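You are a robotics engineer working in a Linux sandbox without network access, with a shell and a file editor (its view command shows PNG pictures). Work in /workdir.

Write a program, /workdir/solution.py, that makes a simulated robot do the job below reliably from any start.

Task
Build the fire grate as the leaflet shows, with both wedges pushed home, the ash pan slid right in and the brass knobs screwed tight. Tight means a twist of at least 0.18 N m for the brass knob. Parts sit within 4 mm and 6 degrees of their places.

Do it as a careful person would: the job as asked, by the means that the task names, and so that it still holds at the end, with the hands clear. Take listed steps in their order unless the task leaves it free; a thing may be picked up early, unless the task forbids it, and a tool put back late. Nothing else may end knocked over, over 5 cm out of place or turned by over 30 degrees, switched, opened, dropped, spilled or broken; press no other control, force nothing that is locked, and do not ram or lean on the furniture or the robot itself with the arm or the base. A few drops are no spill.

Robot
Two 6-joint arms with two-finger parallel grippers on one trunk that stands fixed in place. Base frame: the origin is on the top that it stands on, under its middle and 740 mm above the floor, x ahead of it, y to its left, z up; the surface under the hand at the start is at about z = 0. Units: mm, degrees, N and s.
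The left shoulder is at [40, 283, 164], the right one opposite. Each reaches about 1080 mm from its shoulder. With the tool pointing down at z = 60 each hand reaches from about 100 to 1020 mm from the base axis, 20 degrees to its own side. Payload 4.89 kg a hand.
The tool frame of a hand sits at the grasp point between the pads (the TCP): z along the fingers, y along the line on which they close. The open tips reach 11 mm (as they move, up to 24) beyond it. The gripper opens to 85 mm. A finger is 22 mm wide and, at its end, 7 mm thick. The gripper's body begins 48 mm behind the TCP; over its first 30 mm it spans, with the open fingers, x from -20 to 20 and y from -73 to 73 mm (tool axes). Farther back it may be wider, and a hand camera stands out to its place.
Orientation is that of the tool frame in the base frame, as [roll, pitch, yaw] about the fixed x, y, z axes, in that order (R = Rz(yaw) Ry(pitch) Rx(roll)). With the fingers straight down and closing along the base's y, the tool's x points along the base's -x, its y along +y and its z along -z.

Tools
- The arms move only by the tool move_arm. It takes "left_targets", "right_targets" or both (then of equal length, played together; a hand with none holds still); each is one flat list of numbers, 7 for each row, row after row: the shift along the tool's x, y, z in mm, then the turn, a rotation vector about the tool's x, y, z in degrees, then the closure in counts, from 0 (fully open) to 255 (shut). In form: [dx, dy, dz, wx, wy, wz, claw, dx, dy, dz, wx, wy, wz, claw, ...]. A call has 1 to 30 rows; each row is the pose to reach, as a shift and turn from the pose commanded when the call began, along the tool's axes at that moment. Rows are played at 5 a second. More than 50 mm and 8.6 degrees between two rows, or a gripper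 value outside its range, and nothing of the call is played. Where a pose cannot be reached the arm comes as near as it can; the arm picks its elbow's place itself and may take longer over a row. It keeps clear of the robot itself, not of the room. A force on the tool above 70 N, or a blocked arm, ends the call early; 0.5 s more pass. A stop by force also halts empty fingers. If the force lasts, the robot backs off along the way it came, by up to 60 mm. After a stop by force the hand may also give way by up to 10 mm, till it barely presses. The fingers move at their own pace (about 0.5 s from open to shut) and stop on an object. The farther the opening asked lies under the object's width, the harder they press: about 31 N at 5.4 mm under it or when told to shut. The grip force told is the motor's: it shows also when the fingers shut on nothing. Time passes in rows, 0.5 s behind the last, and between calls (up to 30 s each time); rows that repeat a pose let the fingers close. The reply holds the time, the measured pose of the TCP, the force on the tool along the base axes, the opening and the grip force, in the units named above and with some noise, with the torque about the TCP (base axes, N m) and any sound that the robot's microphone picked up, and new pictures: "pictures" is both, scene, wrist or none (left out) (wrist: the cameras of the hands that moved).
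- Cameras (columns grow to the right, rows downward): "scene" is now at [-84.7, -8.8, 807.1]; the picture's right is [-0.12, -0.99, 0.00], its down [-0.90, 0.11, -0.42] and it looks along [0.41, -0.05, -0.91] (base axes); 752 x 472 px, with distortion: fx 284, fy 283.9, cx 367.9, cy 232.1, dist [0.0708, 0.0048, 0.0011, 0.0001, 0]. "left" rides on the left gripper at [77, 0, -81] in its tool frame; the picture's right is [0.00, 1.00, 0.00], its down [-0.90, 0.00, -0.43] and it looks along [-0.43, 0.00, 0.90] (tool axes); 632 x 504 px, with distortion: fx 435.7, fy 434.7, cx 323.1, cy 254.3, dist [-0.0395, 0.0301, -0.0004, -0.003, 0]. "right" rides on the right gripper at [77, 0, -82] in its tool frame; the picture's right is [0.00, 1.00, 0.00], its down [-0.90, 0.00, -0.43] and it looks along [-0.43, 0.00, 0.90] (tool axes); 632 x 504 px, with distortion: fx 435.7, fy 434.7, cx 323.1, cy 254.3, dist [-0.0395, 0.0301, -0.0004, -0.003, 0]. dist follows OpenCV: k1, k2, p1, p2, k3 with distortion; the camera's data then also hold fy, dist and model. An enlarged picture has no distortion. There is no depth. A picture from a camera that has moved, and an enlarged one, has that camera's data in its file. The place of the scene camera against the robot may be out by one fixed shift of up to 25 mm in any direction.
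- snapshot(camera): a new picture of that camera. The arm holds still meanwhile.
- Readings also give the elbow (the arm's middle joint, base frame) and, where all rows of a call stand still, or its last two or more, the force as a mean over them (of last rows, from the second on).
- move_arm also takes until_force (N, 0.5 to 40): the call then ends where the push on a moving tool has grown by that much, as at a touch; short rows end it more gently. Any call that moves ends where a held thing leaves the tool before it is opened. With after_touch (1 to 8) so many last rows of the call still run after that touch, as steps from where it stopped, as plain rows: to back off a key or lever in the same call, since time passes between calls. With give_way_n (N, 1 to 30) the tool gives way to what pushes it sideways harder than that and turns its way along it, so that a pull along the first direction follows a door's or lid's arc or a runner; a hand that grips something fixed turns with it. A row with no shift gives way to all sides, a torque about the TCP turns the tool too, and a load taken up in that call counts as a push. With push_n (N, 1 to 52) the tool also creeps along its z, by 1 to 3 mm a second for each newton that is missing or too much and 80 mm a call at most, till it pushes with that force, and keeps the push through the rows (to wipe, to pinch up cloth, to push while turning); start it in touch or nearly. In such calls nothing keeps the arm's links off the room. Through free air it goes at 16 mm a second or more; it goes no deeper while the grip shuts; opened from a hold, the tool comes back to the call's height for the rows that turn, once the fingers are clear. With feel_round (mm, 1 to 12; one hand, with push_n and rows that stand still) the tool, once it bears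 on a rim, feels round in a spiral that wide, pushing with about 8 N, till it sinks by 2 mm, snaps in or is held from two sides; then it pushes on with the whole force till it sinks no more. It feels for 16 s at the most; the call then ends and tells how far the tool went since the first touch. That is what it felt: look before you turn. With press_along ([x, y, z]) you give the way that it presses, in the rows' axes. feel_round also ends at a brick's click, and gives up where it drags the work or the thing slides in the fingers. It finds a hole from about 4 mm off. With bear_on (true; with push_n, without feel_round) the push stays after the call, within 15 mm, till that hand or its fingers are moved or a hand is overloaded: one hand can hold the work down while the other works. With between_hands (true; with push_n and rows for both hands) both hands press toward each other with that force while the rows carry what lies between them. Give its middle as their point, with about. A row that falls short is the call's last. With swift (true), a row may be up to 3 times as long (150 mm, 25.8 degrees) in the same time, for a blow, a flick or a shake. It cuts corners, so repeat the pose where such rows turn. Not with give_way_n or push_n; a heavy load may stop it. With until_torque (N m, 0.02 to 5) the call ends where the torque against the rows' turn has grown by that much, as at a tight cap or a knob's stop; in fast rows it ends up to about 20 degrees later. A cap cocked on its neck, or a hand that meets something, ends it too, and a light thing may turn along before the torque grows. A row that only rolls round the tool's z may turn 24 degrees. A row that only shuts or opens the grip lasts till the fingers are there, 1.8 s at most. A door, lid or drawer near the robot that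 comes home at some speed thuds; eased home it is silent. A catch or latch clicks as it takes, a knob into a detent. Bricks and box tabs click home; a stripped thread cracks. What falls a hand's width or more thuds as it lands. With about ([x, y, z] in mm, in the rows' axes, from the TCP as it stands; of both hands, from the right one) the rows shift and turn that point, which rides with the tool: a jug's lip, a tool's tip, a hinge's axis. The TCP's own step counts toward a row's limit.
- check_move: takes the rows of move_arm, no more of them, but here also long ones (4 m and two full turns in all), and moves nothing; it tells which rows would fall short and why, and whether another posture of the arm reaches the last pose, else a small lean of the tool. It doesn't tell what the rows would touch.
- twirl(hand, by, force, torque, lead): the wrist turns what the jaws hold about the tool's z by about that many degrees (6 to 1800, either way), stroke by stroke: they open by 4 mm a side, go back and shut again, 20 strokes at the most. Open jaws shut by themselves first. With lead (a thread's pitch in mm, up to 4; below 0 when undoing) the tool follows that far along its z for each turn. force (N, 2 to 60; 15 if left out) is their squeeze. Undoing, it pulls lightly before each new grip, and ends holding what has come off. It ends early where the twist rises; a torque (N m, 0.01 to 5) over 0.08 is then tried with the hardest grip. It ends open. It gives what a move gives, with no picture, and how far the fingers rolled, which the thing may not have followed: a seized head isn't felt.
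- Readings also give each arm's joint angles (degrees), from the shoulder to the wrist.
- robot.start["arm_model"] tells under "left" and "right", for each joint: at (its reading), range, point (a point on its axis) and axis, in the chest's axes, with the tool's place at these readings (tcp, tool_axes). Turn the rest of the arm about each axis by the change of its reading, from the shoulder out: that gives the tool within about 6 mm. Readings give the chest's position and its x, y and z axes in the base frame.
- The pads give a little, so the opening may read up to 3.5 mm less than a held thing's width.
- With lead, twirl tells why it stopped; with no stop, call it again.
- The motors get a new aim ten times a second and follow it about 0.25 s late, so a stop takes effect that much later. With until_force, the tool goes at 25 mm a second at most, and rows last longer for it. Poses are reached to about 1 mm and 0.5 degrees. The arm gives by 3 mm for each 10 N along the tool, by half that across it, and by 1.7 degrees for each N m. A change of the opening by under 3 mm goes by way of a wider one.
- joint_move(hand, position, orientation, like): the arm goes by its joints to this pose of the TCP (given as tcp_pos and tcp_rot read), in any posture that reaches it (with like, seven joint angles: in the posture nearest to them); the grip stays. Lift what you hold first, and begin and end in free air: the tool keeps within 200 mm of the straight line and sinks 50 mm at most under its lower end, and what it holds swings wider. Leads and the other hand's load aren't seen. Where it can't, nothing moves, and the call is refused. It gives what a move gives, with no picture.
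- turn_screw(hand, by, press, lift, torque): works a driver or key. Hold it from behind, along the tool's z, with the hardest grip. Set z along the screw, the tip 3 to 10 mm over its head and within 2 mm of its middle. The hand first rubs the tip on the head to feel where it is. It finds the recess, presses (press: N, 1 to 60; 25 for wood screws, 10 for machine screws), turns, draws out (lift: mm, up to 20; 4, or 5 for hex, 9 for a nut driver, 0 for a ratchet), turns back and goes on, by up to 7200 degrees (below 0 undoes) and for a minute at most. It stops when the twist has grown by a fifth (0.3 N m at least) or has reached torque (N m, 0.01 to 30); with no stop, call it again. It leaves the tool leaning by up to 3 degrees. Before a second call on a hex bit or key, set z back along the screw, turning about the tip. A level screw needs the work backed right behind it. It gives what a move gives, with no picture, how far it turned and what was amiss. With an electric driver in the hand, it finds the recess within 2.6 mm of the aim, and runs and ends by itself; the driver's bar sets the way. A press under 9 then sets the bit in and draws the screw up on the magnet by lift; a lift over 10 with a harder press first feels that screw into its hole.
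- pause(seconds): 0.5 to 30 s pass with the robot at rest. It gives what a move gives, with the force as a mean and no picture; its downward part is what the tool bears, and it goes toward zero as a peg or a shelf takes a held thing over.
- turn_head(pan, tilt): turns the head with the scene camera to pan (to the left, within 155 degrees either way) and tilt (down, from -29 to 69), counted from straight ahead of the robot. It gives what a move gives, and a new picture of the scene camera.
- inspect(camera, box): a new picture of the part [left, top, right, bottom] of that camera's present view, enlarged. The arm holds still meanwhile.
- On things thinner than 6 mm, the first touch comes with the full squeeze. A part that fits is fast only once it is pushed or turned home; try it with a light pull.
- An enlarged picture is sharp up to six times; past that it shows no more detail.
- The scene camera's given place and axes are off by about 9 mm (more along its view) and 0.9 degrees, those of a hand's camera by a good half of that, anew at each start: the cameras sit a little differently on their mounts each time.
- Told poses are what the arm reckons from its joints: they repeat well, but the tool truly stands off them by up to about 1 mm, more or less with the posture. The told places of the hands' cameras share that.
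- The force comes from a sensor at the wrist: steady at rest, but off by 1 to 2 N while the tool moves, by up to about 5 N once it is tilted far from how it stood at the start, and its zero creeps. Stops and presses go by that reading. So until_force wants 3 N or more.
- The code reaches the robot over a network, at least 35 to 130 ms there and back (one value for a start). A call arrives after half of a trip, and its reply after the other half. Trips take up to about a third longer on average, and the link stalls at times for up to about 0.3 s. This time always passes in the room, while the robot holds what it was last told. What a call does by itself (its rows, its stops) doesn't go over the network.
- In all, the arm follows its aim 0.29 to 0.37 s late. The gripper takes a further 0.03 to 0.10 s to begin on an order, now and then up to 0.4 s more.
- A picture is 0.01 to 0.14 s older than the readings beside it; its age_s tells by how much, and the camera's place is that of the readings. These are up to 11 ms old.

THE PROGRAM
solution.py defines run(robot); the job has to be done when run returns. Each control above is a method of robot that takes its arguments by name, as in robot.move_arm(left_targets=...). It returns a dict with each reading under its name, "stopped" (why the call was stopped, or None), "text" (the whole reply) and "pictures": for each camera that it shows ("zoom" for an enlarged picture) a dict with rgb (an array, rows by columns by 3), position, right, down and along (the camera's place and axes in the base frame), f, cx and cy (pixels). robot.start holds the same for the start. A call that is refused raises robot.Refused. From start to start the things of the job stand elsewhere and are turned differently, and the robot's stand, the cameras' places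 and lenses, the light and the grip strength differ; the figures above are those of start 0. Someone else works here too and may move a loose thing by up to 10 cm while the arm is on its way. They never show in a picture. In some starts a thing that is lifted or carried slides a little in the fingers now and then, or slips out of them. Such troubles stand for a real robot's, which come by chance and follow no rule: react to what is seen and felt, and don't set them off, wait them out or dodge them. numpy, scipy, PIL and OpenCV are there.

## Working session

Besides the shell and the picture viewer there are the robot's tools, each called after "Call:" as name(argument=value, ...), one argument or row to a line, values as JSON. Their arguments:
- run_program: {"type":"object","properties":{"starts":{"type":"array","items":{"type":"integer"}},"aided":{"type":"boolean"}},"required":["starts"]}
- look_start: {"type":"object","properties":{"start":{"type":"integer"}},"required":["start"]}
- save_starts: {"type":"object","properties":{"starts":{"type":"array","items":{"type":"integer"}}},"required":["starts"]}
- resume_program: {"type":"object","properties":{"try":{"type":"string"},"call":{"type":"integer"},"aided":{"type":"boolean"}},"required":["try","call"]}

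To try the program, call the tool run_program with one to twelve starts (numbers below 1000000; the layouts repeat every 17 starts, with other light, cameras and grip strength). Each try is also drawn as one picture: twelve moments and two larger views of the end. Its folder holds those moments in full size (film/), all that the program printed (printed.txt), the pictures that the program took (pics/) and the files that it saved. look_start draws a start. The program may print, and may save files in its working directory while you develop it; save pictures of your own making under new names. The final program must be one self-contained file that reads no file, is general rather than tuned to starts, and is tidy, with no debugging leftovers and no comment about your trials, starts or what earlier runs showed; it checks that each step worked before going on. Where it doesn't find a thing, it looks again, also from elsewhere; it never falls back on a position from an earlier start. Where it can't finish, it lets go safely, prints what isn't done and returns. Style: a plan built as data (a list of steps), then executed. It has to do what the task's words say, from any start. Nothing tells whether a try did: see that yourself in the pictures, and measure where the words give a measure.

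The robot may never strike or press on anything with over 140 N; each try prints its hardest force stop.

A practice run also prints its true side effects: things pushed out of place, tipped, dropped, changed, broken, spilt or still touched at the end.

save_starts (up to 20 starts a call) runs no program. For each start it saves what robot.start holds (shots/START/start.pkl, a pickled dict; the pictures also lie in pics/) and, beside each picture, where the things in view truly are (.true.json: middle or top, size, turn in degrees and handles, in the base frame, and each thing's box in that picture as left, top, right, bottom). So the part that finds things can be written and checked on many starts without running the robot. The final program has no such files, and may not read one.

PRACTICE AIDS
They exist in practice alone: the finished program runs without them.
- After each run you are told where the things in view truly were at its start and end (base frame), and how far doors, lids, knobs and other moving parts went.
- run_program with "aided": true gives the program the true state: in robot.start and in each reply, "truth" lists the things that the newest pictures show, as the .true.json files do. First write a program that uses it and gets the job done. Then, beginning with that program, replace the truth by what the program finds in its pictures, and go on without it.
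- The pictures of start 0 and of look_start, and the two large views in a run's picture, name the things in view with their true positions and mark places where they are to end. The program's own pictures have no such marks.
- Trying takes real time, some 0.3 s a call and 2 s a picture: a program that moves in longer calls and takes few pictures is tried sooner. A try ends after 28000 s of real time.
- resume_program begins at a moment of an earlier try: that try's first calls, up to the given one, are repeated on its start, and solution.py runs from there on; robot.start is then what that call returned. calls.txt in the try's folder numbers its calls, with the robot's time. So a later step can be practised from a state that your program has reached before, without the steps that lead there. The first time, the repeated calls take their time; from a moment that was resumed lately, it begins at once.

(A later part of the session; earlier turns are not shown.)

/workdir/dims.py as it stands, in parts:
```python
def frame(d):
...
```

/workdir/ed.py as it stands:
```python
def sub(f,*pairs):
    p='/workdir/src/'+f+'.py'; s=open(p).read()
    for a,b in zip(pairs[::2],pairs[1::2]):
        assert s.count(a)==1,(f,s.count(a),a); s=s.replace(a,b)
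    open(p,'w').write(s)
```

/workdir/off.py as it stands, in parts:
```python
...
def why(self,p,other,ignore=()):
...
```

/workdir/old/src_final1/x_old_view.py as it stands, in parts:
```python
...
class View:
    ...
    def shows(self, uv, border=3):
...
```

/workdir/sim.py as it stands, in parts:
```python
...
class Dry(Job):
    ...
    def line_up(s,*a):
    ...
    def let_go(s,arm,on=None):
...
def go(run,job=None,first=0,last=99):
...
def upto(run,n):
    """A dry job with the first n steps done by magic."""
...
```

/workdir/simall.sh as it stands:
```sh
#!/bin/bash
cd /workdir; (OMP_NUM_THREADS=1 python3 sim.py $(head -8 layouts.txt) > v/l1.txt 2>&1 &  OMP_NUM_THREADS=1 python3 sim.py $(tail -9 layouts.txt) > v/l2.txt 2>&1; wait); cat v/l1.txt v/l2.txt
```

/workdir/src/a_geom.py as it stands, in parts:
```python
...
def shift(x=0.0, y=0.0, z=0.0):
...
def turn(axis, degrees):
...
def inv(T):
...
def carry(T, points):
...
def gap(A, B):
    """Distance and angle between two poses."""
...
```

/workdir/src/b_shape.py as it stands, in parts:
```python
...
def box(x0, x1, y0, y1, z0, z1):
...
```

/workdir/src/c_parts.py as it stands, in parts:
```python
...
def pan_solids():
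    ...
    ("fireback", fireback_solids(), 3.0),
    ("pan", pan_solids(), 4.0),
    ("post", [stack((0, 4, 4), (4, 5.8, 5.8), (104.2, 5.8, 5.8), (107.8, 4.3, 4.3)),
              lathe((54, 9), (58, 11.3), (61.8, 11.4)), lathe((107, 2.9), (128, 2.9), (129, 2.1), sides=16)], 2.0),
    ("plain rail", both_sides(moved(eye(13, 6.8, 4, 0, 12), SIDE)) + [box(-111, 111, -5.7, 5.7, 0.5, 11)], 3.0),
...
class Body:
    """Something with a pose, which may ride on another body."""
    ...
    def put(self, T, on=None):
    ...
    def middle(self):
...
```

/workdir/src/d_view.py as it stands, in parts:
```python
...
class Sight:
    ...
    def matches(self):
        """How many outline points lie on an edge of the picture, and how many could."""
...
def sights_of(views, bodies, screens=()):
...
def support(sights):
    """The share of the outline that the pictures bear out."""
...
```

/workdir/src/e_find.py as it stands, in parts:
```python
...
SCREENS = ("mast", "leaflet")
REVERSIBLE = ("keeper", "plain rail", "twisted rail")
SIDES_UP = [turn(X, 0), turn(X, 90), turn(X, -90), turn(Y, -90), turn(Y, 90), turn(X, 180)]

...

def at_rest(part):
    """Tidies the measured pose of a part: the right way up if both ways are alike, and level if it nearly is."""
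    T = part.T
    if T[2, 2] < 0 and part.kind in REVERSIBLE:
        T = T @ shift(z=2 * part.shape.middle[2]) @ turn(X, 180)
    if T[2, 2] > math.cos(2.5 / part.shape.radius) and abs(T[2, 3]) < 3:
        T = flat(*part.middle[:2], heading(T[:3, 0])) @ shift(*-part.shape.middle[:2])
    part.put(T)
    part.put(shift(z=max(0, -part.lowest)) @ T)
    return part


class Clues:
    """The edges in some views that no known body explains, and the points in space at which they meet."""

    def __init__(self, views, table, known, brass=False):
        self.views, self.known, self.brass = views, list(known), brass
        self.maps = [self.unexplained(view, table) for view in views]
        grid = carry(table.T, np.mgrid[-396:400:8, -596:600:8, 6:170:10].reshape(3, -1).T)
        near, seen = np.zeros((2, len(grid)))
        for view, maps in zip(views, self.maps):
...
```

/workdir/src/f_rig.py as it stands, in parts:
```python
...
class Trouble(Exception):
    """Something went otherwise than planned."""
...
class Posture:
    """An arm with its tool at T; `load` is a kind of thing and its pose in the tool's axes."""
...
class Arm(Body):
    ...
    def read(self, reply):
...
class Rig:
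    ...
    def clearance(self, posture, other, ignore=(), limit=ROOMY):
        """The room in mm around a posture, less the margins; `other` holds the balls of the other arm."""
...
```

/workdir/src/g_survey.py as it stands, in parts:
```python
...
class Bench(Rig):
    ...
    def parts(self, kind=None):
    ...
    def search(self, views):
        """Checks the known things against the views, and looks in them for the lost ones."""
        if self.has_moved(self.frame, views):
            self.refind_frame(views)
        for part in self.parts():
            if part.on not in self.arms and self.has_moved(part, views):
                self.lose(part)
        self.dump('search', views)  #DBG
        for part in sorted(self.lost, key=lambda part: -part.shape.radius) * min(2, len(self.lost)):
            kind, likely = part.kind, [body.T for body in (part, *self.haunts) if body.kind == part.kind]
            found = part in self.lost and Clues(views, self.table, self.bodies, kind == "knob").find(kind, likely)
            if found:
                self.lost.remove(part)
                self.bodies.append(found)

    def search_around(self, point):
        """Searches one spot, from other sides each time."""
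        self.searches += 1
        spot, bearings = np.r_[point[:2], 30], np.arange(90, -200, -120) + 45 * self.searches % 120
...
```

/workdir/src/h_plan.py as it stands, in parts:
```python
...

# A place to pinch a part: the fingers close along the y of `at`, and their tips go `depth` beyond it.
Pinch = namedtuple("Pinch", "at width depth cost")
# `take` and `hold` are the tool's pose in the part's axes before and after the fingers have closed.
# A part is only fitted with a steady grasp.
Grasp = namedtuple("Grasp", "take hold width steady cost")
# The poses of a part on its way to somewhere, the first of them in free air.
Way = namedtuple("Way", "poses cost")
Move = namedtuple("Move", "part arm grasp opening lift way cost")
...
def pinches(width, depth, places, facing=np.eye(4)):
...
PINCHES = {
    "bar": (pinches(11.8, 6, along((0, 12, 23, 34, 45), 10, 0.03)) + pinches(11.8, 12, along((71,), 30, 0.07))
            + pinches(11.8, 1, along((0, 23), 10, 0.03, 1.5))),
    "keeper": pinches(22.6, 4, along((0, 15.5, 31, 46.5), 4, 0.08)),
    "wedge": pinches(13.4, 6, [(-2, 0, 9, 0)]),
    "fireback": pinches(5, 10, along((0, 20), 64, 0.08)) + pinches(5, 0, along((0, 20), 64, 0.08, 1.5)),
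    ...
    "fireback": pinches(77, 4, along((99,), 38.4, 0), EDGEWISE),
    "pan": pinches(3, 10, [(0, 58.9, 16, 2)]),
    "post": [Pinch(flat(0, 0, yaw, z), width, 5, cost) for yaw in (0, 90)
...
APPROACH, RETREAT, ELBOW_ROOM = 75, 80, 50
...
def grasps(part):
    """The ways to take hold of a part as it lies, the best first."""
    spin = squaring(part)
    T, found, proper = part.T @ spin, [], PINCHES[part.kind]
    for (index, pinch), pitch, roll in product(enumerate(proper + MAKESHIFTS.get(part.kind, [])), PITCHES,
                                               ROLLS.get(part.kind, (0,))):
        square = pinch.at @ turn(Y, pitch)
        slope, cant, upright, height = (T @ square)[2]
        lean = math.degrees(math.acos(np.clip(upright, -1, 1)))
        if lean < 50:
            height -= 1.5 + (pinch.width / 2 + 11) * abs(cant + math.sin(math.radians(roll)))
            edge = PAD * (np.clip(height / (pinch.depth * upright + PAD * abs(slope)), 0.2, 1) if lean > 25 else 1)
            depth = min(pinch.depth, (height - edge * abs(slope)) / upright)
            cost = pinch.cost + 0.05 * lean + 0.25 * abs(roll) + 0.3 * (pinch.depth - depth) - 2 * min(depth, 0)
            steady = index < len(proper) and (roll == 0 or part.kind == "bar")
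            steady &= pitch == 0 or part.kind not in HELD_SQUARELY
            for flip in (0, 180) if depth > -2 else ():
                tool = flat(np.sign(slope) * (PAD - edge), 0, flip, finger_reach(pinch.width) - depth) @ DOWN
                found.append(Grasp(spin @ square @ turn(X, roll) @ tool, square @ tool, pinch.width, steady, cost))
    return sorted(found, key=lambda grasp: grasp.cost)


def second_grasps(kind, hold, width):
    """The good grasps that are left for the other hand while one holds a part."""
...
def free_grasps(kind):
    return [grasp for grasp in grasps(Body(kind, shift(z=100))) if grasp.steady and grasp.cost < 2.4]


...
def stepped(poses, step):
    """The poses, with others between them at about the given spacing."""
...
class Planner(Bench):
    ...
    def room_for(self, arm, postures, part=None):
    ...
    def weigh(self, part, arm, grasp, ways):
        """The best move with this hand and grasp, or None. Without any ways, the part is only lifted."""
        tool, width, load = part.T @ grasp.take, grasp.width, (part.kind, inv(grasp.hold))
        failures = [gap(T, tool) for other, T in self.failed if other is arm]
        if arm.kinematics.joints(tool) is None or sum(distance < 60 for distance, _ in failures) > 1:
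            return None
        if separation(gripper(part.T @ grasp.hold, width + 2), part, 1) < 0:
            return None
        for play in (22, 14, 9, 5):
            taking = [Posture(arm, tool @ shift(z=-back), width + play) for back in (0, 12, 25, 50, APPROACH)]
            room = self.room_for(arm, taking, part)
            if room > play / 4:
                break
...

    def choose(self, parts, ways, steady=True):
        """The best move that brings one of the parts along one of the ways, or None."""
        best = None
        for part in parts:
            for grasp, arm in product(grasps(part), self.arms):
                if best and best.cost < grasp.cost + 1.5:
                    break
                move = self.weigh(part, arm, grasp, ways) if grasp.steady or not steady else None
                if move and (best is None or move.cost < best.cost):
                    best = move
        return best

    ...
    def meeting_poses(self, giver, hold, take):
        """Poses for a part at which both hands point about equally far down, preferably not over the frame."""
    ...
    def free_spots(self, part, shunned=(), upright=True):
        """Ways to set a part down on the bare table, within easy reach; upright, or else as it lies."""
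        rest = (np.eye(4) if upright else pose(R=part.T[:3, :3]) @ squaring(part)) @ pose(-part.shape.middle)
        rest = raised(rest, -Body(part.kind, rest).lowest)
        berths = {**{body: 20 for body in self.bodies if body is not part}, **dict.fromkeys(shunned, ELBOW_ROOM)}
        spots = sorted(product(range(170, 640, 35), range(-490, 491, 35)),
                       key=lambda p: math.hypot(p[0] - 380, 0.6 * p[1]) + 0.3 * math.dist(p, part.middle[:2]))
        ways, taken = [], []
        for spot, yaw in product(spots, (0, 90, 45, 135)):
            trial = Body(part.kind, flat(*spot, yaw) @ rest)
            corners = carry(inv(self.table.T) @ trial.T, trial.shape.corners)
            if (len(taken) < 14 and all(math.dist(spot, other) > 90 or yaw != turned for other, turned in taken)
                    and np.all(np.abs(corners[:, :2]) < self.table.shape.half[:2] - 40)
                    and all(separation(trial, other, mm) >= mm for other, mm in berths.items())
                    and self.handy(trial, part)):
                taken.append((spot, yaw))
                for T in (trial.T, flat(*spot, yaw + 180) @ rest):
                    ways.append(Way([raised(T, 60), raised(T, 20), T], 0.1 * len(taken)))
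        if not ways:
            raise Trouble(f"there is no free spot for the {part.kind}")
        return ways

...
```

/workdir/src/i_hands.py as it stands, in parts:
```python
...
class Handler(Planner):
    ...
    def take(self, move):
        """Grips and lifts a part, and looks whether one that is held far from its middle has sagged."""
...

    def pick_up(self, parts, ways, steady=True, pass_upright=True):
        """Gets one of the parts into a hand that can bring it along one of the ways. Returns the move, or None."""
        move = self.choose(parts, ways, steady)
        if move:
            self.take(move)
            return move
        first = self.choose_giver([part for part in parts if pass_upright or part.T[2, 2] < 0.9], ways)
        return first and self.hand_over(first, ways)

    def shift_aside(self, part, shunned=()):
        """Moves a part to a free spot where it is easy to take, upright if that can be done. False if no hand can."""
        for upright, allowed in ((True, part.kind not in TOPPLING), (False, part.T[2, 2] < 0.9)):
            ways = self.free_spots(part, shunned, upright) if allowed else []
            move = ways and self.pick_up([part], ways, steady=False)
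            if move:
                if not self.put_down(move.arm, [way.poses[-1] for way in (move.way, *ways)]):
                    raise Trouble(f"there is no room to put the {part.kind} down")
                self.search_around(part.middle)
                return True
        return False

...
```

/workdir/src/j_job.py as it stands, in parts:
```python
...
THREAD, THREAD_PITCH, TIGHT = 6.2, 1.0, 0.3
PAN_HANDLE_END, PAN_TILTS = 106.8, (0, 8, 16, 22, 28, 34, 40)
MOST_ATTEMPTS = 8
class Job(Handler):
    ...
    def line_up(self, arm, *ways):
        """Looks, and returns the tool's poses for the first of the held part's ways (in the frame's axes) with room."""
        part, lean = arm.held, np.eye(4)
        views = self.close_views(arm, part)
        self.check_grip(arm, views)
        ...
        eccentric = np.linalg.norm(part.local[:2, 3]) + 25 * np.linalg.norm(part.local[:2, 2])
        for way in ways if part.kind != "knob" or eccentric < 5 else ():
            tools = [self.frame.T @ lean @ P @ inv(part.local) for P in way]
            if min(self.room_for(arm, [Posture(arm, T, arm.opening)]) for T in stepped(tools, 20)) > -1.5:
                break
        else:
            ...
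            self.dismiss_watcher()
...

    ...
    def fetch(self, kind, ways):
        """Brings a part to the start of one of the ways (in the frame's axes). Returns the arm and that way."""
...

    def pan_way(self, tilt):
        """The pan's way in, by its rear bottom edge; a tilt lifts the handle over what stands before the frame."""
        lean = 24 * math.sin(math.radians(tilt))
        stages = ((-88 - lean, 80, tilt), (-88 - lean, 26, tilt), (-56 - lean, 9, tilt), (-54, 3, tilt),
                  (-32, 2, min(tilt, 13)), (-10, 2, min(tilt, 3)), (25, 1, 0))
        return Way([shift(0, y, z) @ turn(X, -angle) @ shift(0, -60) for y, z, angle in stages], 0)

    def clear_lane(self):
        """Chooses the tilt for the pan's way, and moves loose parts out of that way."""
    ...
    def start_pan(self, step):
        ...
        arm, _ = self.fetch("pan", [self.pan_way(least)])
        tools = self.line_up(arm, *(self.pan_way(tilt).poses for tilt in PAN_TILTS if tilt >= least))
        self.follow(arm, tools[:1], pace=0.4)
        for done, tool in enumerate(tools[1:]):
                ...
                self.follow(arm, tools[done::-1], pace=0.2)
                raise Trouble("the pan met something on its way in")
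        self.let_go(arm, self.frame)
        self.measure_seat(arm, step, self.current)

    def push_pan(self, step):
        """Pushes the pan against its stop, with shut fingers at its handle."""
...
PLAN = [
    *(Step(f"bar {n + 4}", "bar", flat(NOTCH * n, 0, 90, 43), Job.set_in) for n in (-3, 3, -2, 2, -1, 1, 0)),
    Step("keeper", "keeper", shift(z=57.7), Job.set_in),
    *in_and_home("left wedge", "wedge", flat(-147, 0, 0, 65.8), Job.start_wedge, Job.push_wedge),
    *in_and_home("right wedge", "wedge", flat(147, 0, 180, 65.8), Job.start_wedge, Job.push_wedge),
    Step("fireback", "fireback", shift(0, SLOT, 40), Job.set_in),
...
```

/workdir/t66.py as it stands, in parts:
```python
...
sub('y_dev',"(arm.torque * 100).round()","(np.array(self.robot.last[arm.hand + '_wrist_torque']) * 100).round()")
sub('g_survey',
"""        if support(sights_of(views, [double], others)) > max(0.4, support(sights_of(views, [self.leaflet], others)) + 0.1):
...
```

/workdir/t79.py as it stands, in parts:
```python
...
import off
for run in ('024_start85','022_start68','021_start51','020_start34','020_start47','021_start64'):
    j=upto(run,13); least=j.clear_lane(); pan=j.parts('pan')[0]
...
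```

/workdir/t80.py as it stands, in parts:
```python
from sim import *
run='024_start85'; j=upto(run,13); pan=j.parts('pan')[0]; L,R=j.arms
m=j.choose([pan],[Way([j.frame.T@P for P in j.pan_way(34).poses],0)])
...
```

View /workdir/v/a.png

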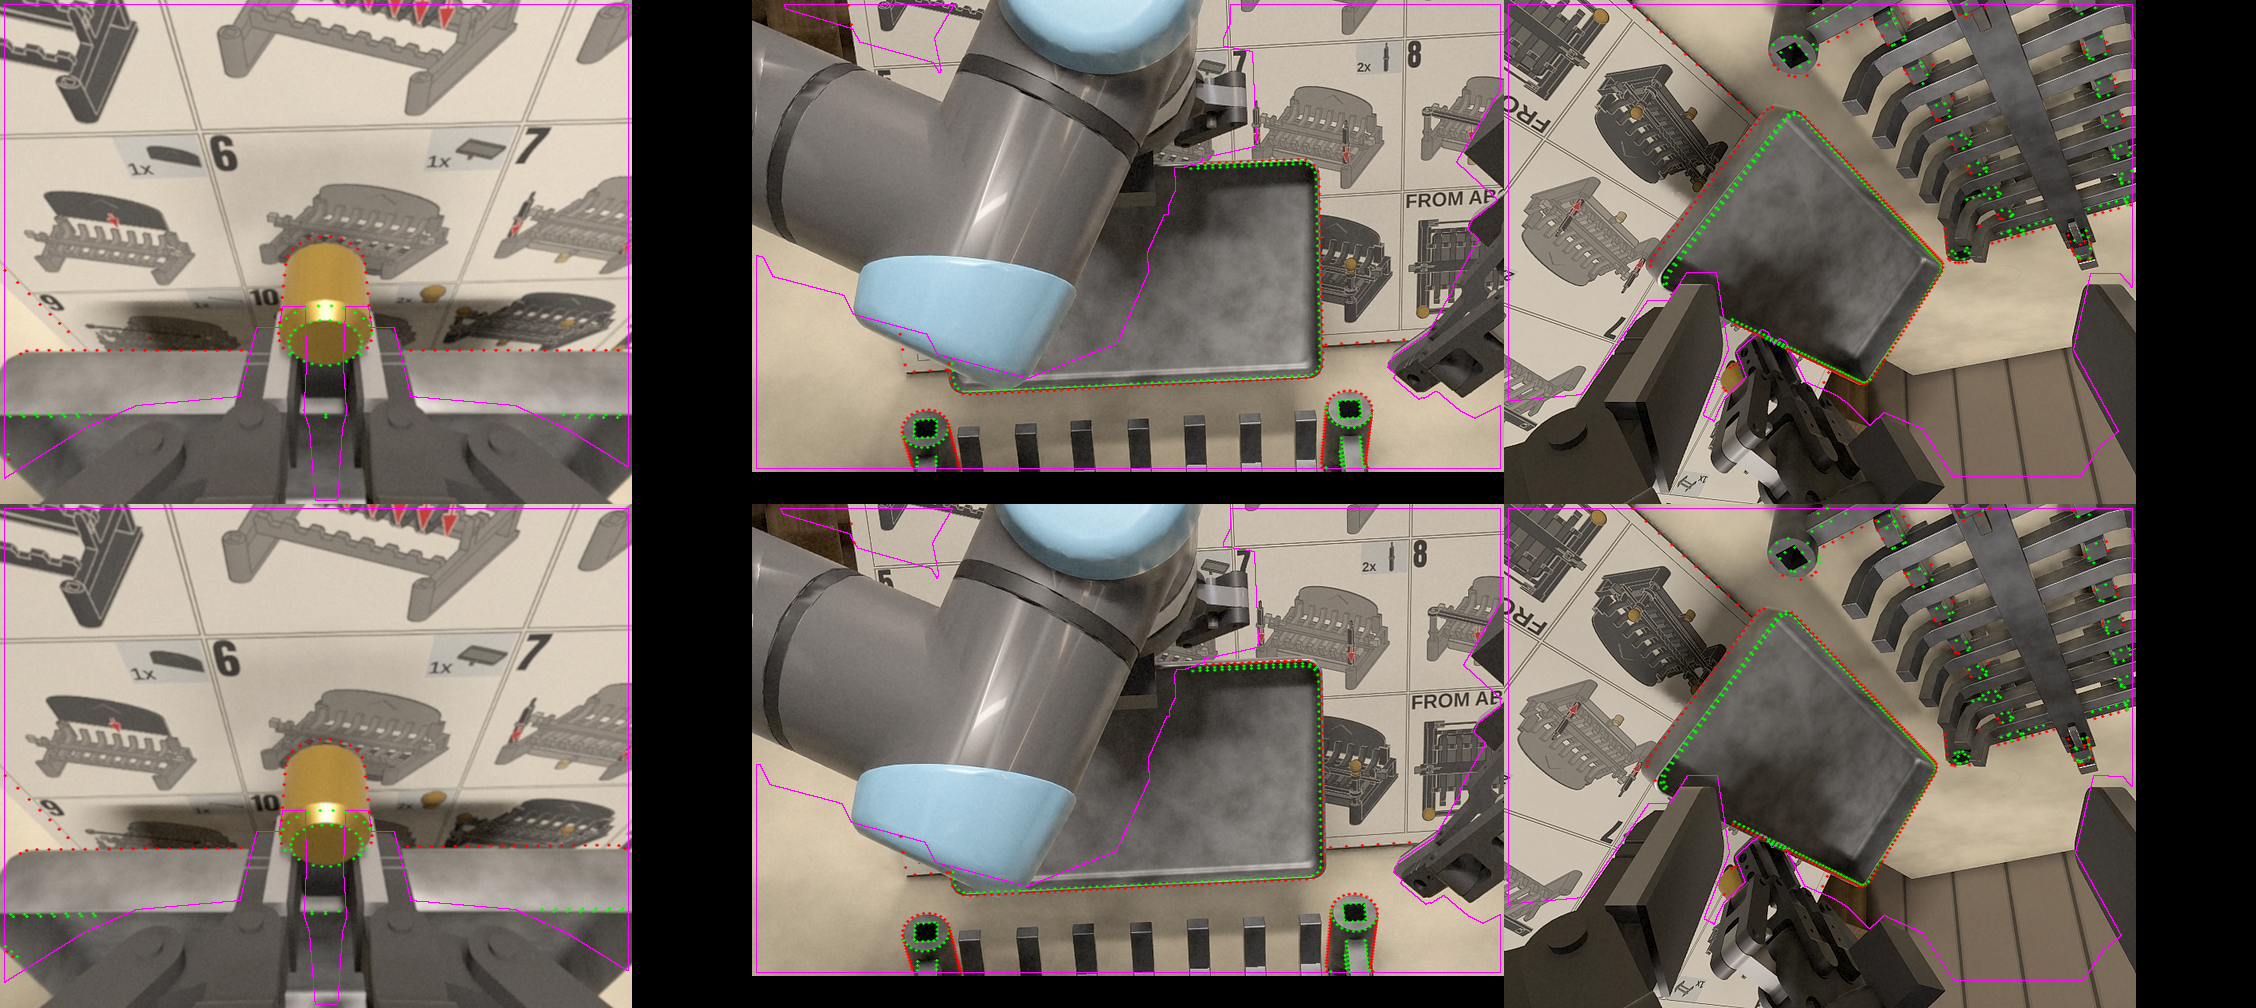

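```bash
cd /workdir; cat > t.py <<'E'
from ed import sub
sub('c_parts','''    ("pan", pan_solids(), 4.0),
''','''    ("pan", pan_solids(), 4.0),
    ("pan floor", [box(-103, 103, -57, 57, 2.4, 2.5)], 4.0),
''')
sub('e_find','''class Clues:''','''def tell_side_up(pan, views, screens):
    """Corrects which side of the pan is up. Its outline is the same either way, but its floor shows only from above."""
    over = pan.T @ shift(z=24) @ turn(Y, 180)
    upright, overturned = sorted((pan.T, over), key=lambda T: -T[2, 2])
    others = [body for body in screens if body is not pan]
    sights = sights_of(views, [Body("pan floor", upright)], [Body("pan", upright), *others])
    if sum(s.matches()[1] for s in sights) > 200:
        pan.put(upright if support(sights) > 0.22 else overturned)


class Clues:''')
sub('g_survey','''                self.bodies.append(found)
''','''                self.bodies.append(found)
        for pan in self.parts("pan"):
            if pan.on is None:
                tell_side_up(pan, views, self.bodies)
''')
sub('e_find','''    if T[2, 2] < 0 and part.kind in REVERSIBLE:
        T = T @ shift(z=2 * part.shape.middle[2]) @ turn(X, 180)
''','''    if T[2, 2] < 0 and part.kind in REVERSIBLE:
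        T = turned_over(part)
''','''    over = pan.T @ shift(z=24) @ turn(Y, 180)
    upright, overturned = sorted((pan.T, over), key=lambda T: -T[2, 2])
''','''    upright, overturned = sorted((pan.T, turned_over(pan)), key=lambda T: -T[2, 2])
''','''REVERSIBLE = ("keeper", "plain rail", "twisted rail")
''','''# The parts whose outline is the same either way up, and their heights.
REVERSIBLE = {"keeper": 8, "plain rail": 12, "twisted rail": 12, "pan": 24}
''','''def at_rest(part):
    """Tidies the measured pose of a part: the right way up if both ways are alike,''','''def turned_over(part):
    return part.T @ shift(z=REVERSIBLE[part.kind]) @ turn(Y, 180)


def at_rest(part):
    """Tidies the measured pose of a part: the right way up if both ways look alike,''',
'''"""Corrects which side of the pan is up. Its outline is the same either way, but its floor shows only from above."""''','''"""Corrects which side of the pan is up, by whether the edge of its floor shows."""''')
sub('j_job','''    def pan_way(self, tilt):
        """The pan's way in, by its rear bottom edge; a tilt lifts the handle over what stands before the frame."""
        lean = 24 * math.sin(math.radians(tilt))
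        stages = ((-88 - lean, 80, tilt), (-88 - lean, 26, tilt), (-56 - lean, 9, tilt), (-54, 3, tilt),
                  (-32, 2, min(tilt, 13)), (-10, 2, min(tilt, 3)), (25, 1, 0))
        return Way([shift(0, y, z) @ turn(X, -angle) @ shift(0, -60) for y, z, angle in stages], 0)
''','''    def pan_way(self, tilt, sag=0):
        """The pan's way in, by its rear bottom edge.

        A tilt lifts the handle over what stands before the frame. A sag in the fingers is left for the table to take
        out, as the handle comes down while the rear edge rests on it.
        """
        lean = 24 * math.sin(math.radians(tilt))
        stages = ((-88 - lean, 80, tilt, 0), (-88 - lean, 26, tilt, 0), (-56 - lean, 9, tilt, 0), (-54, 3, tilt, 0),
                  (-32, 2, min(tilt, 13), sag), (-10, 2, min(tilt, 3), sag), (25, 1, 0, sag))
        handle = PINCHES["pan"][0].at
        return Way([shift(0, y, z) @ turn(X, -angle) @ shift(0, -60) @ handle @ turn(Y, droop) @ inv(handle)
                    for y, z, angle, droop in stages], 0)
''','''        tools = self.line_up(arm, *(self.pan_way(tilt).poses for tilt in PAN_TILTS if tilt >= least))
''','''        ways = [self.pan_way(tilt, sag).poses for sag, tilt in product(PAN_SAGS, PAN_TILTS) if tilt >= least]
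        tools = self.line_up(arm, *ways)
''','''                raise Trouble("the pan met something on its way in")
        self.let_go(arm, self.frame)
''','''                raise Trouble("the pan met something on its way in")
            self.say(arm, 'pan', done)  #DBG
        self.let_go(arm, self.frame)
        self.current.local = ways[0][-1]
''','''PAN_HANDLE_END, PAN_TILTS = 106.8, (0, 8, 16, 22, 28, 34, 40)''','''PAN_HANDLE_END, PAN_TILTS, PAN_SAGS = 106.8, (0, 8, 16, 22, 28, 34, 40), (0, 5, 10, 15, 20)''',
'''        for way in ways if part.kind != "knob" or eccentric < 5 else ():
            tools = [self.frame.T @ lean @ P @ inv(part.local) for P in way]
            if min(self.room_for(arm, [Posture(arm, T, arm.opening)]) for T in stepped(tools, 20)) > -1.5:
''','''        for least, way in product((2.5, -1.5), ways) if part.kind != "knob" or eccentric < 5 else ():
            tools = [self.frame.T @ lean @ P @ inv(part.local) for P in way]
            if all(self.room_for(arm, [Posture(arm, T, arm.opening)]) > least for T in stepped(tools, 20)[::-1]):
''')
# turning an overturned pan back
sub('h_plan','''# A place to pinch a part: the fingers close along the y of `at`, and their tips go `depth` beyond it.
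Pinch = namedtuple("Pinch", "at width depth cost")
''','''# A place to pinch a part: the fingers close along the y of `at`, and their tips go `depth` beyond it.
# The hand may be turned about that y by up to `swing`.
Pinch = namedtuple("Pinch", "at width depth cost swing", defaults=[180])
''','''    "pan": pinches(3, 10, [(0, 58.9, 16, 2)]),''','''    "pan": [Pinch(shift(0, 58.9, 16), 3, 10, 2, swing=45)],''',
'''        if lean < 50:''','''        if lean < 50 and abs(pitch) <= pinch.swing:''',
'''# A part is only fitted with a steady grasp.
''','','''# The poses of a part on its way to somewhere, the first of them in free air.
Way = namedtuple("Way", "poses cost")''','''# The poses of a part on its way to somewhere, the first of them in free air. A narrow way needs a steady grasp.
Way = namedtuple("Way", "poses cost narrow", defaults=[True])''',
'''    return [grasp for grasp in grasps(Body(kind, shift(z=100))) if grasp.steady and grasp.cost < 2.4]''',
'''    return [grasp for grasp in grasps(Body(kind, shift(z=100))) if grasp.cost < 2.4 and (grasp.steady or kind == "pan")]''',
'''        failures = [gap(T, tool) for other, T in self.failed if other is arm]
''','''        if not grasp.steady and any(way.narrow for way in ways):
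            return None
        failures = [gap(T, tool) for other, T in self.failed if other is arm]
''','def choose(self, parts, ways, steady=True):','def choose(self, parts, ways):',
'self.weigh(part, arm, grasp, ways) if grasp.steady or not steady else None','self.weigh(part, arm, grasp, ways)',
'0.1 * len(taken)))','0.1 * len(taken), narrow=False))')
sub('i_hands','def pick_up(self, parts, ways, steady=True, pass_upright=True):','def pick_up(self, parts, ways, pass_upright=True):','self.choose(parts, ways, steady)','self.choose(parts, ways)','self.pick_up([part], ways, steady=False)','self.pick_up([part], ways)')
E
python3 t.py; grep -n "steady" src/*.py *.py | grep -v "^solution\|^t" ; cat > t81.py <<'E'
from sim import *
# sag handling
for run in ('024_start85','020_start47','021_start55','022_start74','022_start70'):
    o=[]
    for sag in (0,6,10,15,20,25,-8,-15):
        j=upto(run,13); j.step=PLAN[13]; least=j.clear_lane(); arm,_=j.fetch('pan',[j.pan_way(least)]); pan=arm.held
        h=PINCHES['pan'][0].at; pan.local=pan.local@h@turn(Y,sag)@inv(h)
        opts=[(s,t) for s,t in product(PAN_SAGS,PAN_TILTS) if t>=least]; ways=[j.pan_way(t,s).poses for s,t in opts]
        try:
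            t=time.time(); tools=j.line_up(arm,*ways); k=[i for i,w in enumerate(ways) if all(np.allclose(j.frame.T@P@inv(pan.local),T) for P,T in zip(w,tools))][0]; o.append((sag,opts[k]))
        except Trouble as e: o.append((sag,None))
    print(run,o, 'rear z at sag 10: %.0f'%carry(j.pan_way(0,10).poses[-1],(0,60,0))[2])
# overturned
for run in open('layouts.txt').read().split():
    j=upto(run,13); pan=j.parts('pan')[0]; pan.put(turned_over(pan)); go(run,j,13,15)
E
python3 t81.py | grep -v "from its place"
```

```text
src/h_plan.py:11:Grasp = namedtuple("Grasp", "take hold width steady cost")
src/h_plan.py:12:# The poses of a part on its way to somewhere, the first of them in free air. A narrow way needs a steady grasp.
src/h_plan.py:85:            steady = index < len(proper) and (roll == 0 or part.kind == "bar")
src/h_plan.py:86:            steady &= pitch == 0 or part.kind not in HELD_SQUARELY
src/h_plan.py:89:                found.append(Grasp(spin @ square @ turn(X, roll) @ tool, square @ tool, pinch.width, steady, cost))
src/h_plan.py:105:    return [grasp for grasp in grasps(Body(kind, shift(z=100))) if grasp.cost < 2.4 and (grasp.steady or kind == "pan")]
src/h_plan.py:140:        if not grasp.steady and any(way.narrow for way in ways):
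024_start85 [(0, (0, 34)), (6, (5, 34)), (10, (10, 34)), (15, (15, 34)), (20, (20, 34)), (25, (20, 34)), (-8, (0, 34)), (-15, None)] rear z at sag 10: -22
020_start47 [(0, (0, 8)), (6, (0, 16)), (10, (0, 16)), (15, (0, 16)), (20, (0, 22)), (25, (5, 22)), (-8, (0, 8)), (-15, None)] rear z at sag 10: -22
021_start55 [(0, (0, 16)), (6, (0, 16)), (10, (0, 16)), (15, (0, 16)), (20, (0, 16)), (25, (0, 16)), (-8, (0, 16)), (-15, None)] rear z at sag 10: -22
022_start74 [(0, (0, 0)), (6, (0, 0)), (10, (0, 0)), (15, (0, 0)), (20, (0, 0)), (25, (0, 0)), (-8, (0, 0)), (-15, None)] rear z at sag 10: -22
022_start70 [(0, (0, 0)), (6, (0, 0)), (10, (0, 0)), (15, (0, 0)), (20, (0, 0)), (25, (0, 8)), (-8, (0, 0)), (-15, None)] rear z at sag 10: -22
017_start0 10s rows 312 paL1 paL1 paL1 paL1 paL1 FAIL no hand can bring the pan to its place @fetch
019_start18 8s rows 296 paL1 paL1 paL1 paL1 paL1 FAIL no hand can bring the pan to its place @fetch
019_start19 10s rows 337 paL1 paL1 paL1 paL1 paL1 FAIL no hand can bring the pan to its place @fetch
015_start3 8s rows 309 paL1 paL1 paL1 paL1 paL1 FAIL no hand can bring the pan to its place @fetch
019_start21 8s rows 297 paL1 paL1 paL1 paL1 paL1 FAIL no hand can bring the pan to its place @fetch
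019_start22 9s rows 314 paL1 paL1 paL1 paL1 paL1 FAIL no hand can bring the pan to its place @fetch
017_start6 9s rows 408 knL1 paL1 paL1 paL1 paL1 paL1 FAIL no hand can bring the pan to its place @fetch
019_start7 8s rows 335 paL1 paL1 paL1 paL1 paL1 FAIL no hand can bring the pan to its place @fetch
019_start25 9s rows 297 paL1 paL1 paL1 paL1 paL1 FAIL no hand can bring the pan to its place @fetch
019_start9 13s rows 416 twR4 paL1 paL1 paL1 paL1 paL1 FAIL no hand can bring the pan to its place @fetch
019_start27 9s rows 317 paL1 paL1 paL1 paL1 paL1 FAIL no hand can bring the pan to its place @fetch
019_start11 8s rows 312 paL1 paL1 paL1 paL1 paL1 FAIL no hand can bring the pan to its place @fetch
019_start29 9s rows 295 paL1 paL1 paL1 paL1 paL1 FAIL no hand can bring the pan to its place @fetch
017_start13 11s rows 303 paL1 paL1 paL1 paL1 paL1 FAIL no hand can bring the pan to its place @fetch
015_start14 9s rows 324 paL1 paL1 paL1 paL1 paL1 FAIL no hand can bring the pan to its place @fetch
019_start15 8s rows 323 paL1 paL1 paL1 paL1 paL1 FAIL no hand can bring the pan to its place @fetch
019_start16 10s rows 325 paL1 paL1 paL1 paL1 paL1 FAIL no hand can bring the pan to its place @fetch
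```

```bash
cd /workdir; cat > t.py <<'E'
from ed import sub
sub('h_plan','''    return [grasp for grasp in grasps(Body(kind, shift(z=100))) if grasp.cost < 2.4 and (grasp.steady or kind == "pan")]''',
'''    """The grasps with which a hand takes a part over; the pan's wall serves when the pan has to be turned upright."""
    return [grasp for grasp in grasps(Body(kind, shift(z=100))) if (grasp.cost < 2.4 if grasp.steady else kind == "pan")]''')
E
python3 t.py; sed -i "s/^for run in ('024_start85',.*/for run in ():/" t81.py; python3 t81.py | grep -v "from its place"
```

```text
Still running in the background as job /tmp/bash_jobs.1000/e5995346a7ae (pid 11482).
```

```bash
cd /workdir; kill -- -$(cat /tmp/bash_jobs.1000/e5995346a7ae/pid); cat /tmp/bash_jobs.1000/e5995346a7ae/stdout; cat > t82.py <<'E'
from sim import *
import cProfile,pstats
j=upto('019_start9',13); pan=j.parts('pan')[0]; pan.put(turned_over(pan))
print([(g.hold[:3,3].round(),g.take[:3,2],g.steady,round(g.cost,1)) for g in free_grasps('pan')])
for g in grasps(pan): print(g.hold[:3,3].round(),g.take[:3,2],[bool(j.weigh(pan,a,g,[])) for a in j.arms],len(list(second_grasps('pan',g.hold,g.width))))
cProfile.run("go('x',j,13,15)",'/tmp/p'); pstats.Stats('/tmp/p').sort_stats('cumtime').print_stats(14)
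E
timeout 500 python3 t82.py | cut -c1-200
```

```text
[(array([  0., -73.,  29.]), array([ 0.,  0., -1.]), True, 0.0), (array([  0., -73.,  29.]), array([ 0.,  0., -1.]), True, 0.0), (array([ -0., -77.,  28.]), array([ 0. ,  0.3, -1. ]), True, 0.7), (arr
[  0. -73.  -2.] [-0. -0.  1.] [True, False] 4
[  0. -73.  -2.] [-0. -0.  1.] [True, False] 4
[ -0. -78.  -4.] [0.  0.3 1. ] [True, False] 4
[ -0. -78.  -4.] [0.  0.3 1. ] [True, False] 4
[  0. -68.  -4.] [-0.  -0.3  1. ] [True, False] 4
[  0. -68.  -4.] [-0.  -0.3  1. ] [True, False] 4
[ -0. -79.  -4.] [0.  0.5 0.9] [False, False] 8
[ -0. -79.  -4.] [0.  0.5 0.9] [False, False] 8
[  0. -68.  -4.] [-0.  -0.5  0.9] [False, False] 8
[  0. -68.  -4.] [-0.  -0.5  0.9] [False, False] 8
[ -0. -83.  -3.] [0.  0.7 0.7] [False, False] 14
[ -0. -83.  -3.] [0.  0.7 0.7] [False, False] 14
[  0. -63.  -3.] [-0.  -0.7  0.7] [False, False] 0
[  0. -63.  -3.] [-0.  -0.7  0.7] [False, False] 14
x 83s rows 416 twR4 paL1 paL1 paL1 paL1 paL1 FAIL no hand can bring the pan to its place @fetch
Thu Dec 24 00:35:36 2026    /tmp/p

         53051512 function calls (51794240 primitive calls) in 83.373 seconds

   Ordered by: cumulative time
   List reduced from 362 to 14 due to restriction <14>

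   ncalls  tottime  percall  cumtime  percall filename:lineno(function)
        1    0.000    0.000   83.442   83.442 {built-in method builtins.exec}
        1    0.000    0.000   83.442   83.442 <string>:1(<module>)
        1    0.000    0.000   83.442   83.442 /workdir/sim.py:33(go)
        1    0.000    0.000   83.441   83.441 /workdir/src/j_job.py:331(perform)
        1    0.000    0.000   83.441   83.441 /workdir/src/j_job.py:269(start_pan)
        1    0.000    0.000   79.639   79.639 /workdir/src/j_job.py:135(fetch)
       21    0.000    0.000   73.694    3.509 /workdir/src/i_hands.py:144(pick_up)
       15    0.001    0.000   68.063    4.538 /workdir/src/h_plan.py:219(choose_giver)
      108    0.218    0.002   65.011    0.602 /workdir/src/h_plan.py:201(meeting)
    40266    5.322    0.000   62.468    0.002 /workdir/src/f_rig.py:109(clearance)
912723/315153    0.429    0.000   55.429    0.000 {built-in method builtins.min}
53198/24526    0.044    0.000   48.348    0.002 {built-in method builtins.any}
        6    0.001    0.000   48.035    8.006 /workdir/src/i_hands.py:153(shift_aside)
   739361    2.916    0.000   40.977    0.000 /workdir/src/c_parts.py:133(separation)
```

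```bash
cd /workdir; cat > t82.py <<'E'
from sim import *
j=upto('019_start9',13); pan=j.parts('pan')[0]; pan.put(turned_over(pan)); ways=j.free_spots(pan); T0=pan.T
for giver in j.arms:
  taker=giver.other
  for g in grasps(pan)[:6]:
    for s in second_grasps('pan',g.hold,g.width):
        c=Counter()
        for T in j.meeting_poses(giver,g.hold,s.take):
            giving=Posture(giver,T@g.hold,g.width,('pan',inv(g.hold))); leaving=Posture(giver,T@g.hold@shift(z=-RETREAT),g.width+10)
            bad=[('G',why(j,p,taker.base,[pan])) for p in (giving,leaving) if j.clearance(p,taker.base,[pan])<=15]
            bad+=[('T',why(j,p,giving.balls,[pan])) for p in (Posture(taker,T@s.take@shift(z=-b),s.width+22) for b in (0,25,75,150)) if j.clearance(p,giving.balls,[pan])<=10]
            if not bad:
                pan.put(T); bad=[('W',str(bool(j.weigh(pan,taker,s,ways)))+str(bool(j.weigh(pan,taker,s,[]))))]; pan.put(T0)
            c[bad[0][0]+bad[0][1].split(':')[0]]+=1
        print(giver.hand,g.take[:3,2],g.take[:3,0],'|',s.take[:3,2],s.take[:3,0],dict(c))
E
timeout 500 python3 t82.py | cut -c1-230 | tr -s ' ' | head -26
```

```text
left [-0. -0. 1.] [0. 1. 0.] | [ 0.7 0. -0.7] [-0.7 0. -0.7] {'Glink-bar14': 1, 'Glink-bar18': 1, 'Glink-fireback4': 1, 'Gwall': 8, 'Gown': 5, 'Gjoint5': 6, 'Glink-mast0': 3, 'Gknob19': 1, 'Glink-bar17': 1, 'Greach': 13, 'Gli
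left [-0. -0. 1.] [0. 1. 0.] | [ 0.7 0. -0.7] [ 0.7 -0. 0.7] {'Glink-bar14': 1, 'Glink-bar18': 1, 'Glink-fireback4': 1, 'Gwall': 8, 'Gown': 5, 'Gjoint5': 6, 'Glink-mast0': 3, 'Gknob19': 1, 'Glink-bar17': 1, 'Greach': 13, 'Gli
left [-0. -0. 1.] [0. 1. 0.] | [-0.7 0. -0.7] [-0.7 0. 0.7] {'Glink-fireback4': 6, 'Gwall': 12, 'Gwrist': 2, 'Glink-bar14': 1, 'Gknob19': 1, 'Glink-bar18': 1, 'Glink-leaflet1': 8, 'Gwedge21': 1, 'Gown': 3, 'Gframe2': 9, 'Gli
left [-0. -0. 1.] [0. 1. 0.] | [-0.7 0. -0.7] [ 0.7 -0. -0.7] {'Glink-fireback4': 6, 'Gwall': 12, 'Gwrist': 2, 'Glink-bar14': 1, 'Gknob19': 1, 'Glink-bar18': 1, 'Glink-leaflet1': 8, 'Gwedge21': 1, 'Gown': 3, 'Gframe2': 9, 'Gli
left [-0. -0. 1.] [ 0. -1. -0.] | [ 0.7 0. -0.7] [-0.7 0. -0.7] {'Glink-bar14': 1, 'Glink-bar18': 1, 'Glink-fireback4': 1, 'Gwall': 6, 'Gown': 8, 'Town': 2, 'Glink-mast0': 2, 'Gknob19': 1, 'Glink-bar17': 1, 'Gfireback holder3
left [-0. -0. 1.] [ 0. -1. -0.] | [ 0.7 0. -0.7] [ 0.7 -0. 0.7] {'Glink-bar14': 1, 'Glink-bar18': 1, 'Glink-fireback4': 1, 'Gwall': 6, 'Gown': 8, 'Town': 2, 'Glink-mast0': 2, 'Gknob19': 1, 'Glink-bar17': 1, 'Gfireback holder3
left [-0. -0. 1.] [ 0. -1. -0.] | [-0.7 0. -0.7] [-0.7 0. 0.7] {'Glink-fireback4': 5, 'Gwall': 9, 'Gwrist': 2, 'Glink-bar14': 1, 'Gknob19': 1, 'Glink-bar18': 1, 'Greach': 6, 'Gleaflet1': 6, 'Gjoint5': 4, 'Gwedge21': 1, 'Gown
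left [-0. -0. 1.] [ 0. -1. -0.] | [-0.7 0. -0.7] [ 0.7 -0. -0.7] {'Glink-fireback4': 5, 'Gwall': 9, 'Gwrist': 2, 'Glink-bar14': 1, 'Gknob19': 1, 'Glink-bar18': 1, 'Greach': 6, 'Gleaflet1': 6, 'Gjoint5': 4, 'Gwedge21': 1, 'Gown
left [0. 0.3 1. ] [ 0. 1. -0.3] | [ 0.7 0. -0.7] [-0.7 0. -0.7] {'WFalseFalse': 14, 'Gknob19': 3, 'Glink-fireback4': 1, 'Gwall': 8, 'Gown': 7, 'Treach': 4, 'Glink-mast0': 3, 'Gfireback holder3': 2, 'Greach': 12, 'Gframe2':
left [0. 0.3 1. ] [ 0. 1. -0.3] | [ 0.7 0. -0.7] [ 0.7 -0. 0.7] {'WFalseFalse': 16, 'Gknob19': 3, 'Glink-fireback4': 1, 'Gwall': 8, 'Gown': 7, 'Treach': 1, 'Glink-mast0': 3, 'Gfireback holder3': 2, 'Greach': 12, 'Gframe2':
left [0. 0.3 1. ] [ 0. 1. -0.3] | [-0.7 0. -0.7] [-0.7 0. 0.7] {'Glink-fireback4': 4, 'Gwall': 11, 'Gwrist': 3, 'Treach': 10, 'Gtwisted rail11': 1, 'Gknob19': 1, 'Glink-frame2': 1, 'Glink-leaflet1': 6, 'Gleaflet1': 1, 'Gf
left [0. 0.3 1. ] [ 0. 1. -0.3] | [-0.7 0. -0.7] [ 0.7 -0. -0.7] {'Glink-fireback4': 4, 'Gwall': 11, 'Gwrist': 3, 'Treach': 4, 'Gtwisted rail11': 1, 'Gknob19': 1, 'Glink-frame2': 1, 'Glink-leaflet1': 6, 'Gleaflet1': 1, 'Gfr
left [0. 0.3 1. ] [ 0. -1. 0.3] | [ 0.7 0. -0.7] [-0.7 0. -0.7] {'WFalseFalse': 17, 'Gknob19': 3, 'Glink-fireback4': 1, 'Gwall': 7, 'Gown': 8, 'Treach': 4, 'Glink-mast0': 3, 'Gfireback holder3': 2, 'Gjoint2': 3, 'Gframe2':
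left [0. 0.3 1. ] [ 0. -1. 0.3] | [ 0.7 0. -0.7] [ 0.7 -0. 0.7] {'WFalseFalse': 19, 'Gknob19': 3, 'Glink-fireback4': 1, 'Gwall': 7, 'Gown': 8, 'Treach': 1, 'Glink-mast0': 3, 'Gfireback holder3': 2, 'Gjoint2': 3, 'Gframe2':
left [0. 0.3 1. ] [ 0. -1. 0.3] | [-0.7 0. -0.7] [-0.7 0. 0.7] {'Glink-fireback4': 4, 'Gwall': 12, 'Gwrist': 3, 'Gjoint5': 4, 'Gtwisted rail11': 1, 'Gknob19': 1, 'Glink-frame2': 1, 'Glink-leaflet1': 6, 'Gleaflet1': 1, 'Gf
left [0. 0.3 1. ] [ 0. -1. 0.3] | [-0.7 0. -0.7] [ 0.7 -0. -0.7] {'Glink-fireback4': 4, 'Gwall': 12, 'Gwrist': 3, 'Gjoint5': 4, 'Gtwisted rail11': 1, 'Gknob19': 1, 'Glink-frame2': 1, 'Glink-leaflet1': 6, 'Gleaflet1': 1, 'Gf
left [-0. -0.3 1. ] [0. 1. 0.3] | [ 0.7 0. -0.7] [-0.7 0. -0.7] {'Glink-bar14': 1, 'Glink-bar17': 2, 'Glink-fireback4': 1, 'Gwall': 8, 'Gown': 5, 'Glink-frame2': 3, 'Glink-mast0': 3, 'Greach': 13, 'Gfireback holder3': 1, '
left [-0. -0.3 1. ] [0. 1. 0.3] | [ 0.7 0. -0.7] [ 0.7 -0. 0.7] {'Glink-bar14': 1, 'Glink-bar17': 2, 'Glink-fireback4': 1, 'Gwall': 8, 'Gown': 5, 'Glink-frame2': 3, 'Glink-mast0': 3, 'Greach': 13, 'Gfireback holder3': 1, '
left [-0. -0.3 1. ] [0. 1. 0.3] | [-0.7 0. -0.7] [-0.7 0. 0.7] {'Glink-bar17': 2, 'Glink-fireback4': 6, 'Gwall': 11, 'Gwrist': 2, 'Glink-bar14': 1, 'Gknob19': 1, 'Glink-leaflet1': 8, 'Gwedge21': 1, 'Greach': 3, 'Gjoint2':
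left [-0. -0.3 1. ] [0. 1. 0.3] | [-0.7 0. -0.7] [ 0.7 -0. -0.7] {'Glink-bar17': 2, 'Glink-fireback4': 6, 'Gwall': 11, 'Gwrist': 2, 'Glink-bar14': 1, 'Gknob19': 1, 'Glink-leaflet1': 8, 'Gwedge21': 1, 'Greach': 3, 'Gjoint2':
left [-0. -0.3 1. ] [ 0. -1. -0.3] | [ 0.7 0. -0.7] [-0.7 0. -0.7] {'Glink-bar14': 1, 'Glink-bar17': 2, 'Glink-fireback4': 1, 'Gwall': 6, 'Gown': 8, 'Glink-frame2': 3, 'Glink-mast0': 2, 'Gknob19': 1, 'Gfireback holder3': 1
left [-0. -0.3 1. ] [ 0. -1. -0.3] | [ 0.7 0. -0.7] [ 0.7 -0. 0.7] {'Glink-bar14': 1, 'Glink-bar17': 2, 'Glink-fireback4': 1, 'Gwall': 6, 'Gown': 8, 'Glink-frame2': 3, 'Glink-mast0': 2, 'Gknob19': 1, 'Gfireback holder3': 1
left [-0. -0.3 1. ] [ 0. -1. -0.3] | [-0.7 0. -0.7] [-0.7 0. 0.7] {'Glink-bar17': 2, 'Glink-fireback4': 6, 'Gwall': 9, 'Gwrist': 2, 'Glink-bar14': 1, 'Gknob19': 1, 'Glink-leaflet1': 7, 'Gleaflet1': 7, 'Gwedge21': 1, 'Grea
left [-0. -0.3 1. ] [ 0. -1. -0.3] | [-0.7 0. -0.7] [ 0.7 -0. -0.7] {'Glink-bar17': 2, 'Glink-fireback4': 6, 'Gwall': 9, 'Gwrist': 2, 'Glink-bar14': 1, 'Gknob19': 1, 'Glink-leaflet1': 7, 'Gleaflet1': 7, 'Gwedge21': 1, 'Grea
right [-0. -0. 1.] [0. 1. 0.] | [ 0.7 0. -0.7] [-0.7 0. -0.7] {'Gwrist': 2, 'Gpost7': 1, 'Gfireback holder3': 4, 'Glink-fireback4': 3, 'Glink-frame2': 3, 'Gown': 2, 'Glink-post7': 2, 'Gpost6': 7, 'Gpost holder5': 1, 'Glink-le
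right [-0. -0. 1.] [0. 1. 0.] | [ 0.7 0. -0.7] [ 0.7 -0. 0.7] {'Gwrist': 2, 'Gpost7': 1, 'Gfireback holder3': 4, 'Glink-fireback4': 3, 'Glink-frame2': 3, 'Gown': 2, 'Glink-post7': 2, 'Gpost6': 7, 'Gpost holder5': 1, 'Glink-le
```

```bash
cd /workdir; sed -i 's/Pinch(shift(0, 58.9, 16), 3, 10, 2, swing=45)/Pinch(shift(0, 58.9, 19), 3, 10, 2, swing=45)/' src/h_plan.py; timeout 500 python3 -u t81.py | grep -v "from its place"
```

```text
017_start0 8s rows 513 paL1 paR6 paL1
019_start18 10s rows 460 paL1 paR7 paL1
019_start19 11s rows 552 paL1 paR6 paL1
015_start3 7s rows 498 paL1 paR7 paL1
019_start21 14s rows 541 paL1 paR6 paL2
019_start22 18s rows 475 paL1 paR8 paL1
017_start6 32s rows 633 knL1 paL1 paR7 paL2
019_start7 11s rows 533 paL1 paR6 paL1
019_start25 41s rows 510 paL1 paR8 paL1
019_start9 10s rows 619 twR4 paL1 paR6 paL1
019_start27 12s rows 481 paL1 paR8 paL1
019_start11 25s rows 529 paL1 paR7 paL1
019_start29 12s rows 485 paL1 paR6 paL1
017_start13 7s rows 515 paL1 paR6 paL1
015_start14 9s rows 545 paL1 paR6 paL1
019_start15 11s rows 525 paL1 paR8 paL1
019_start16 8s rows 509 paL1 paR7 paL1
```

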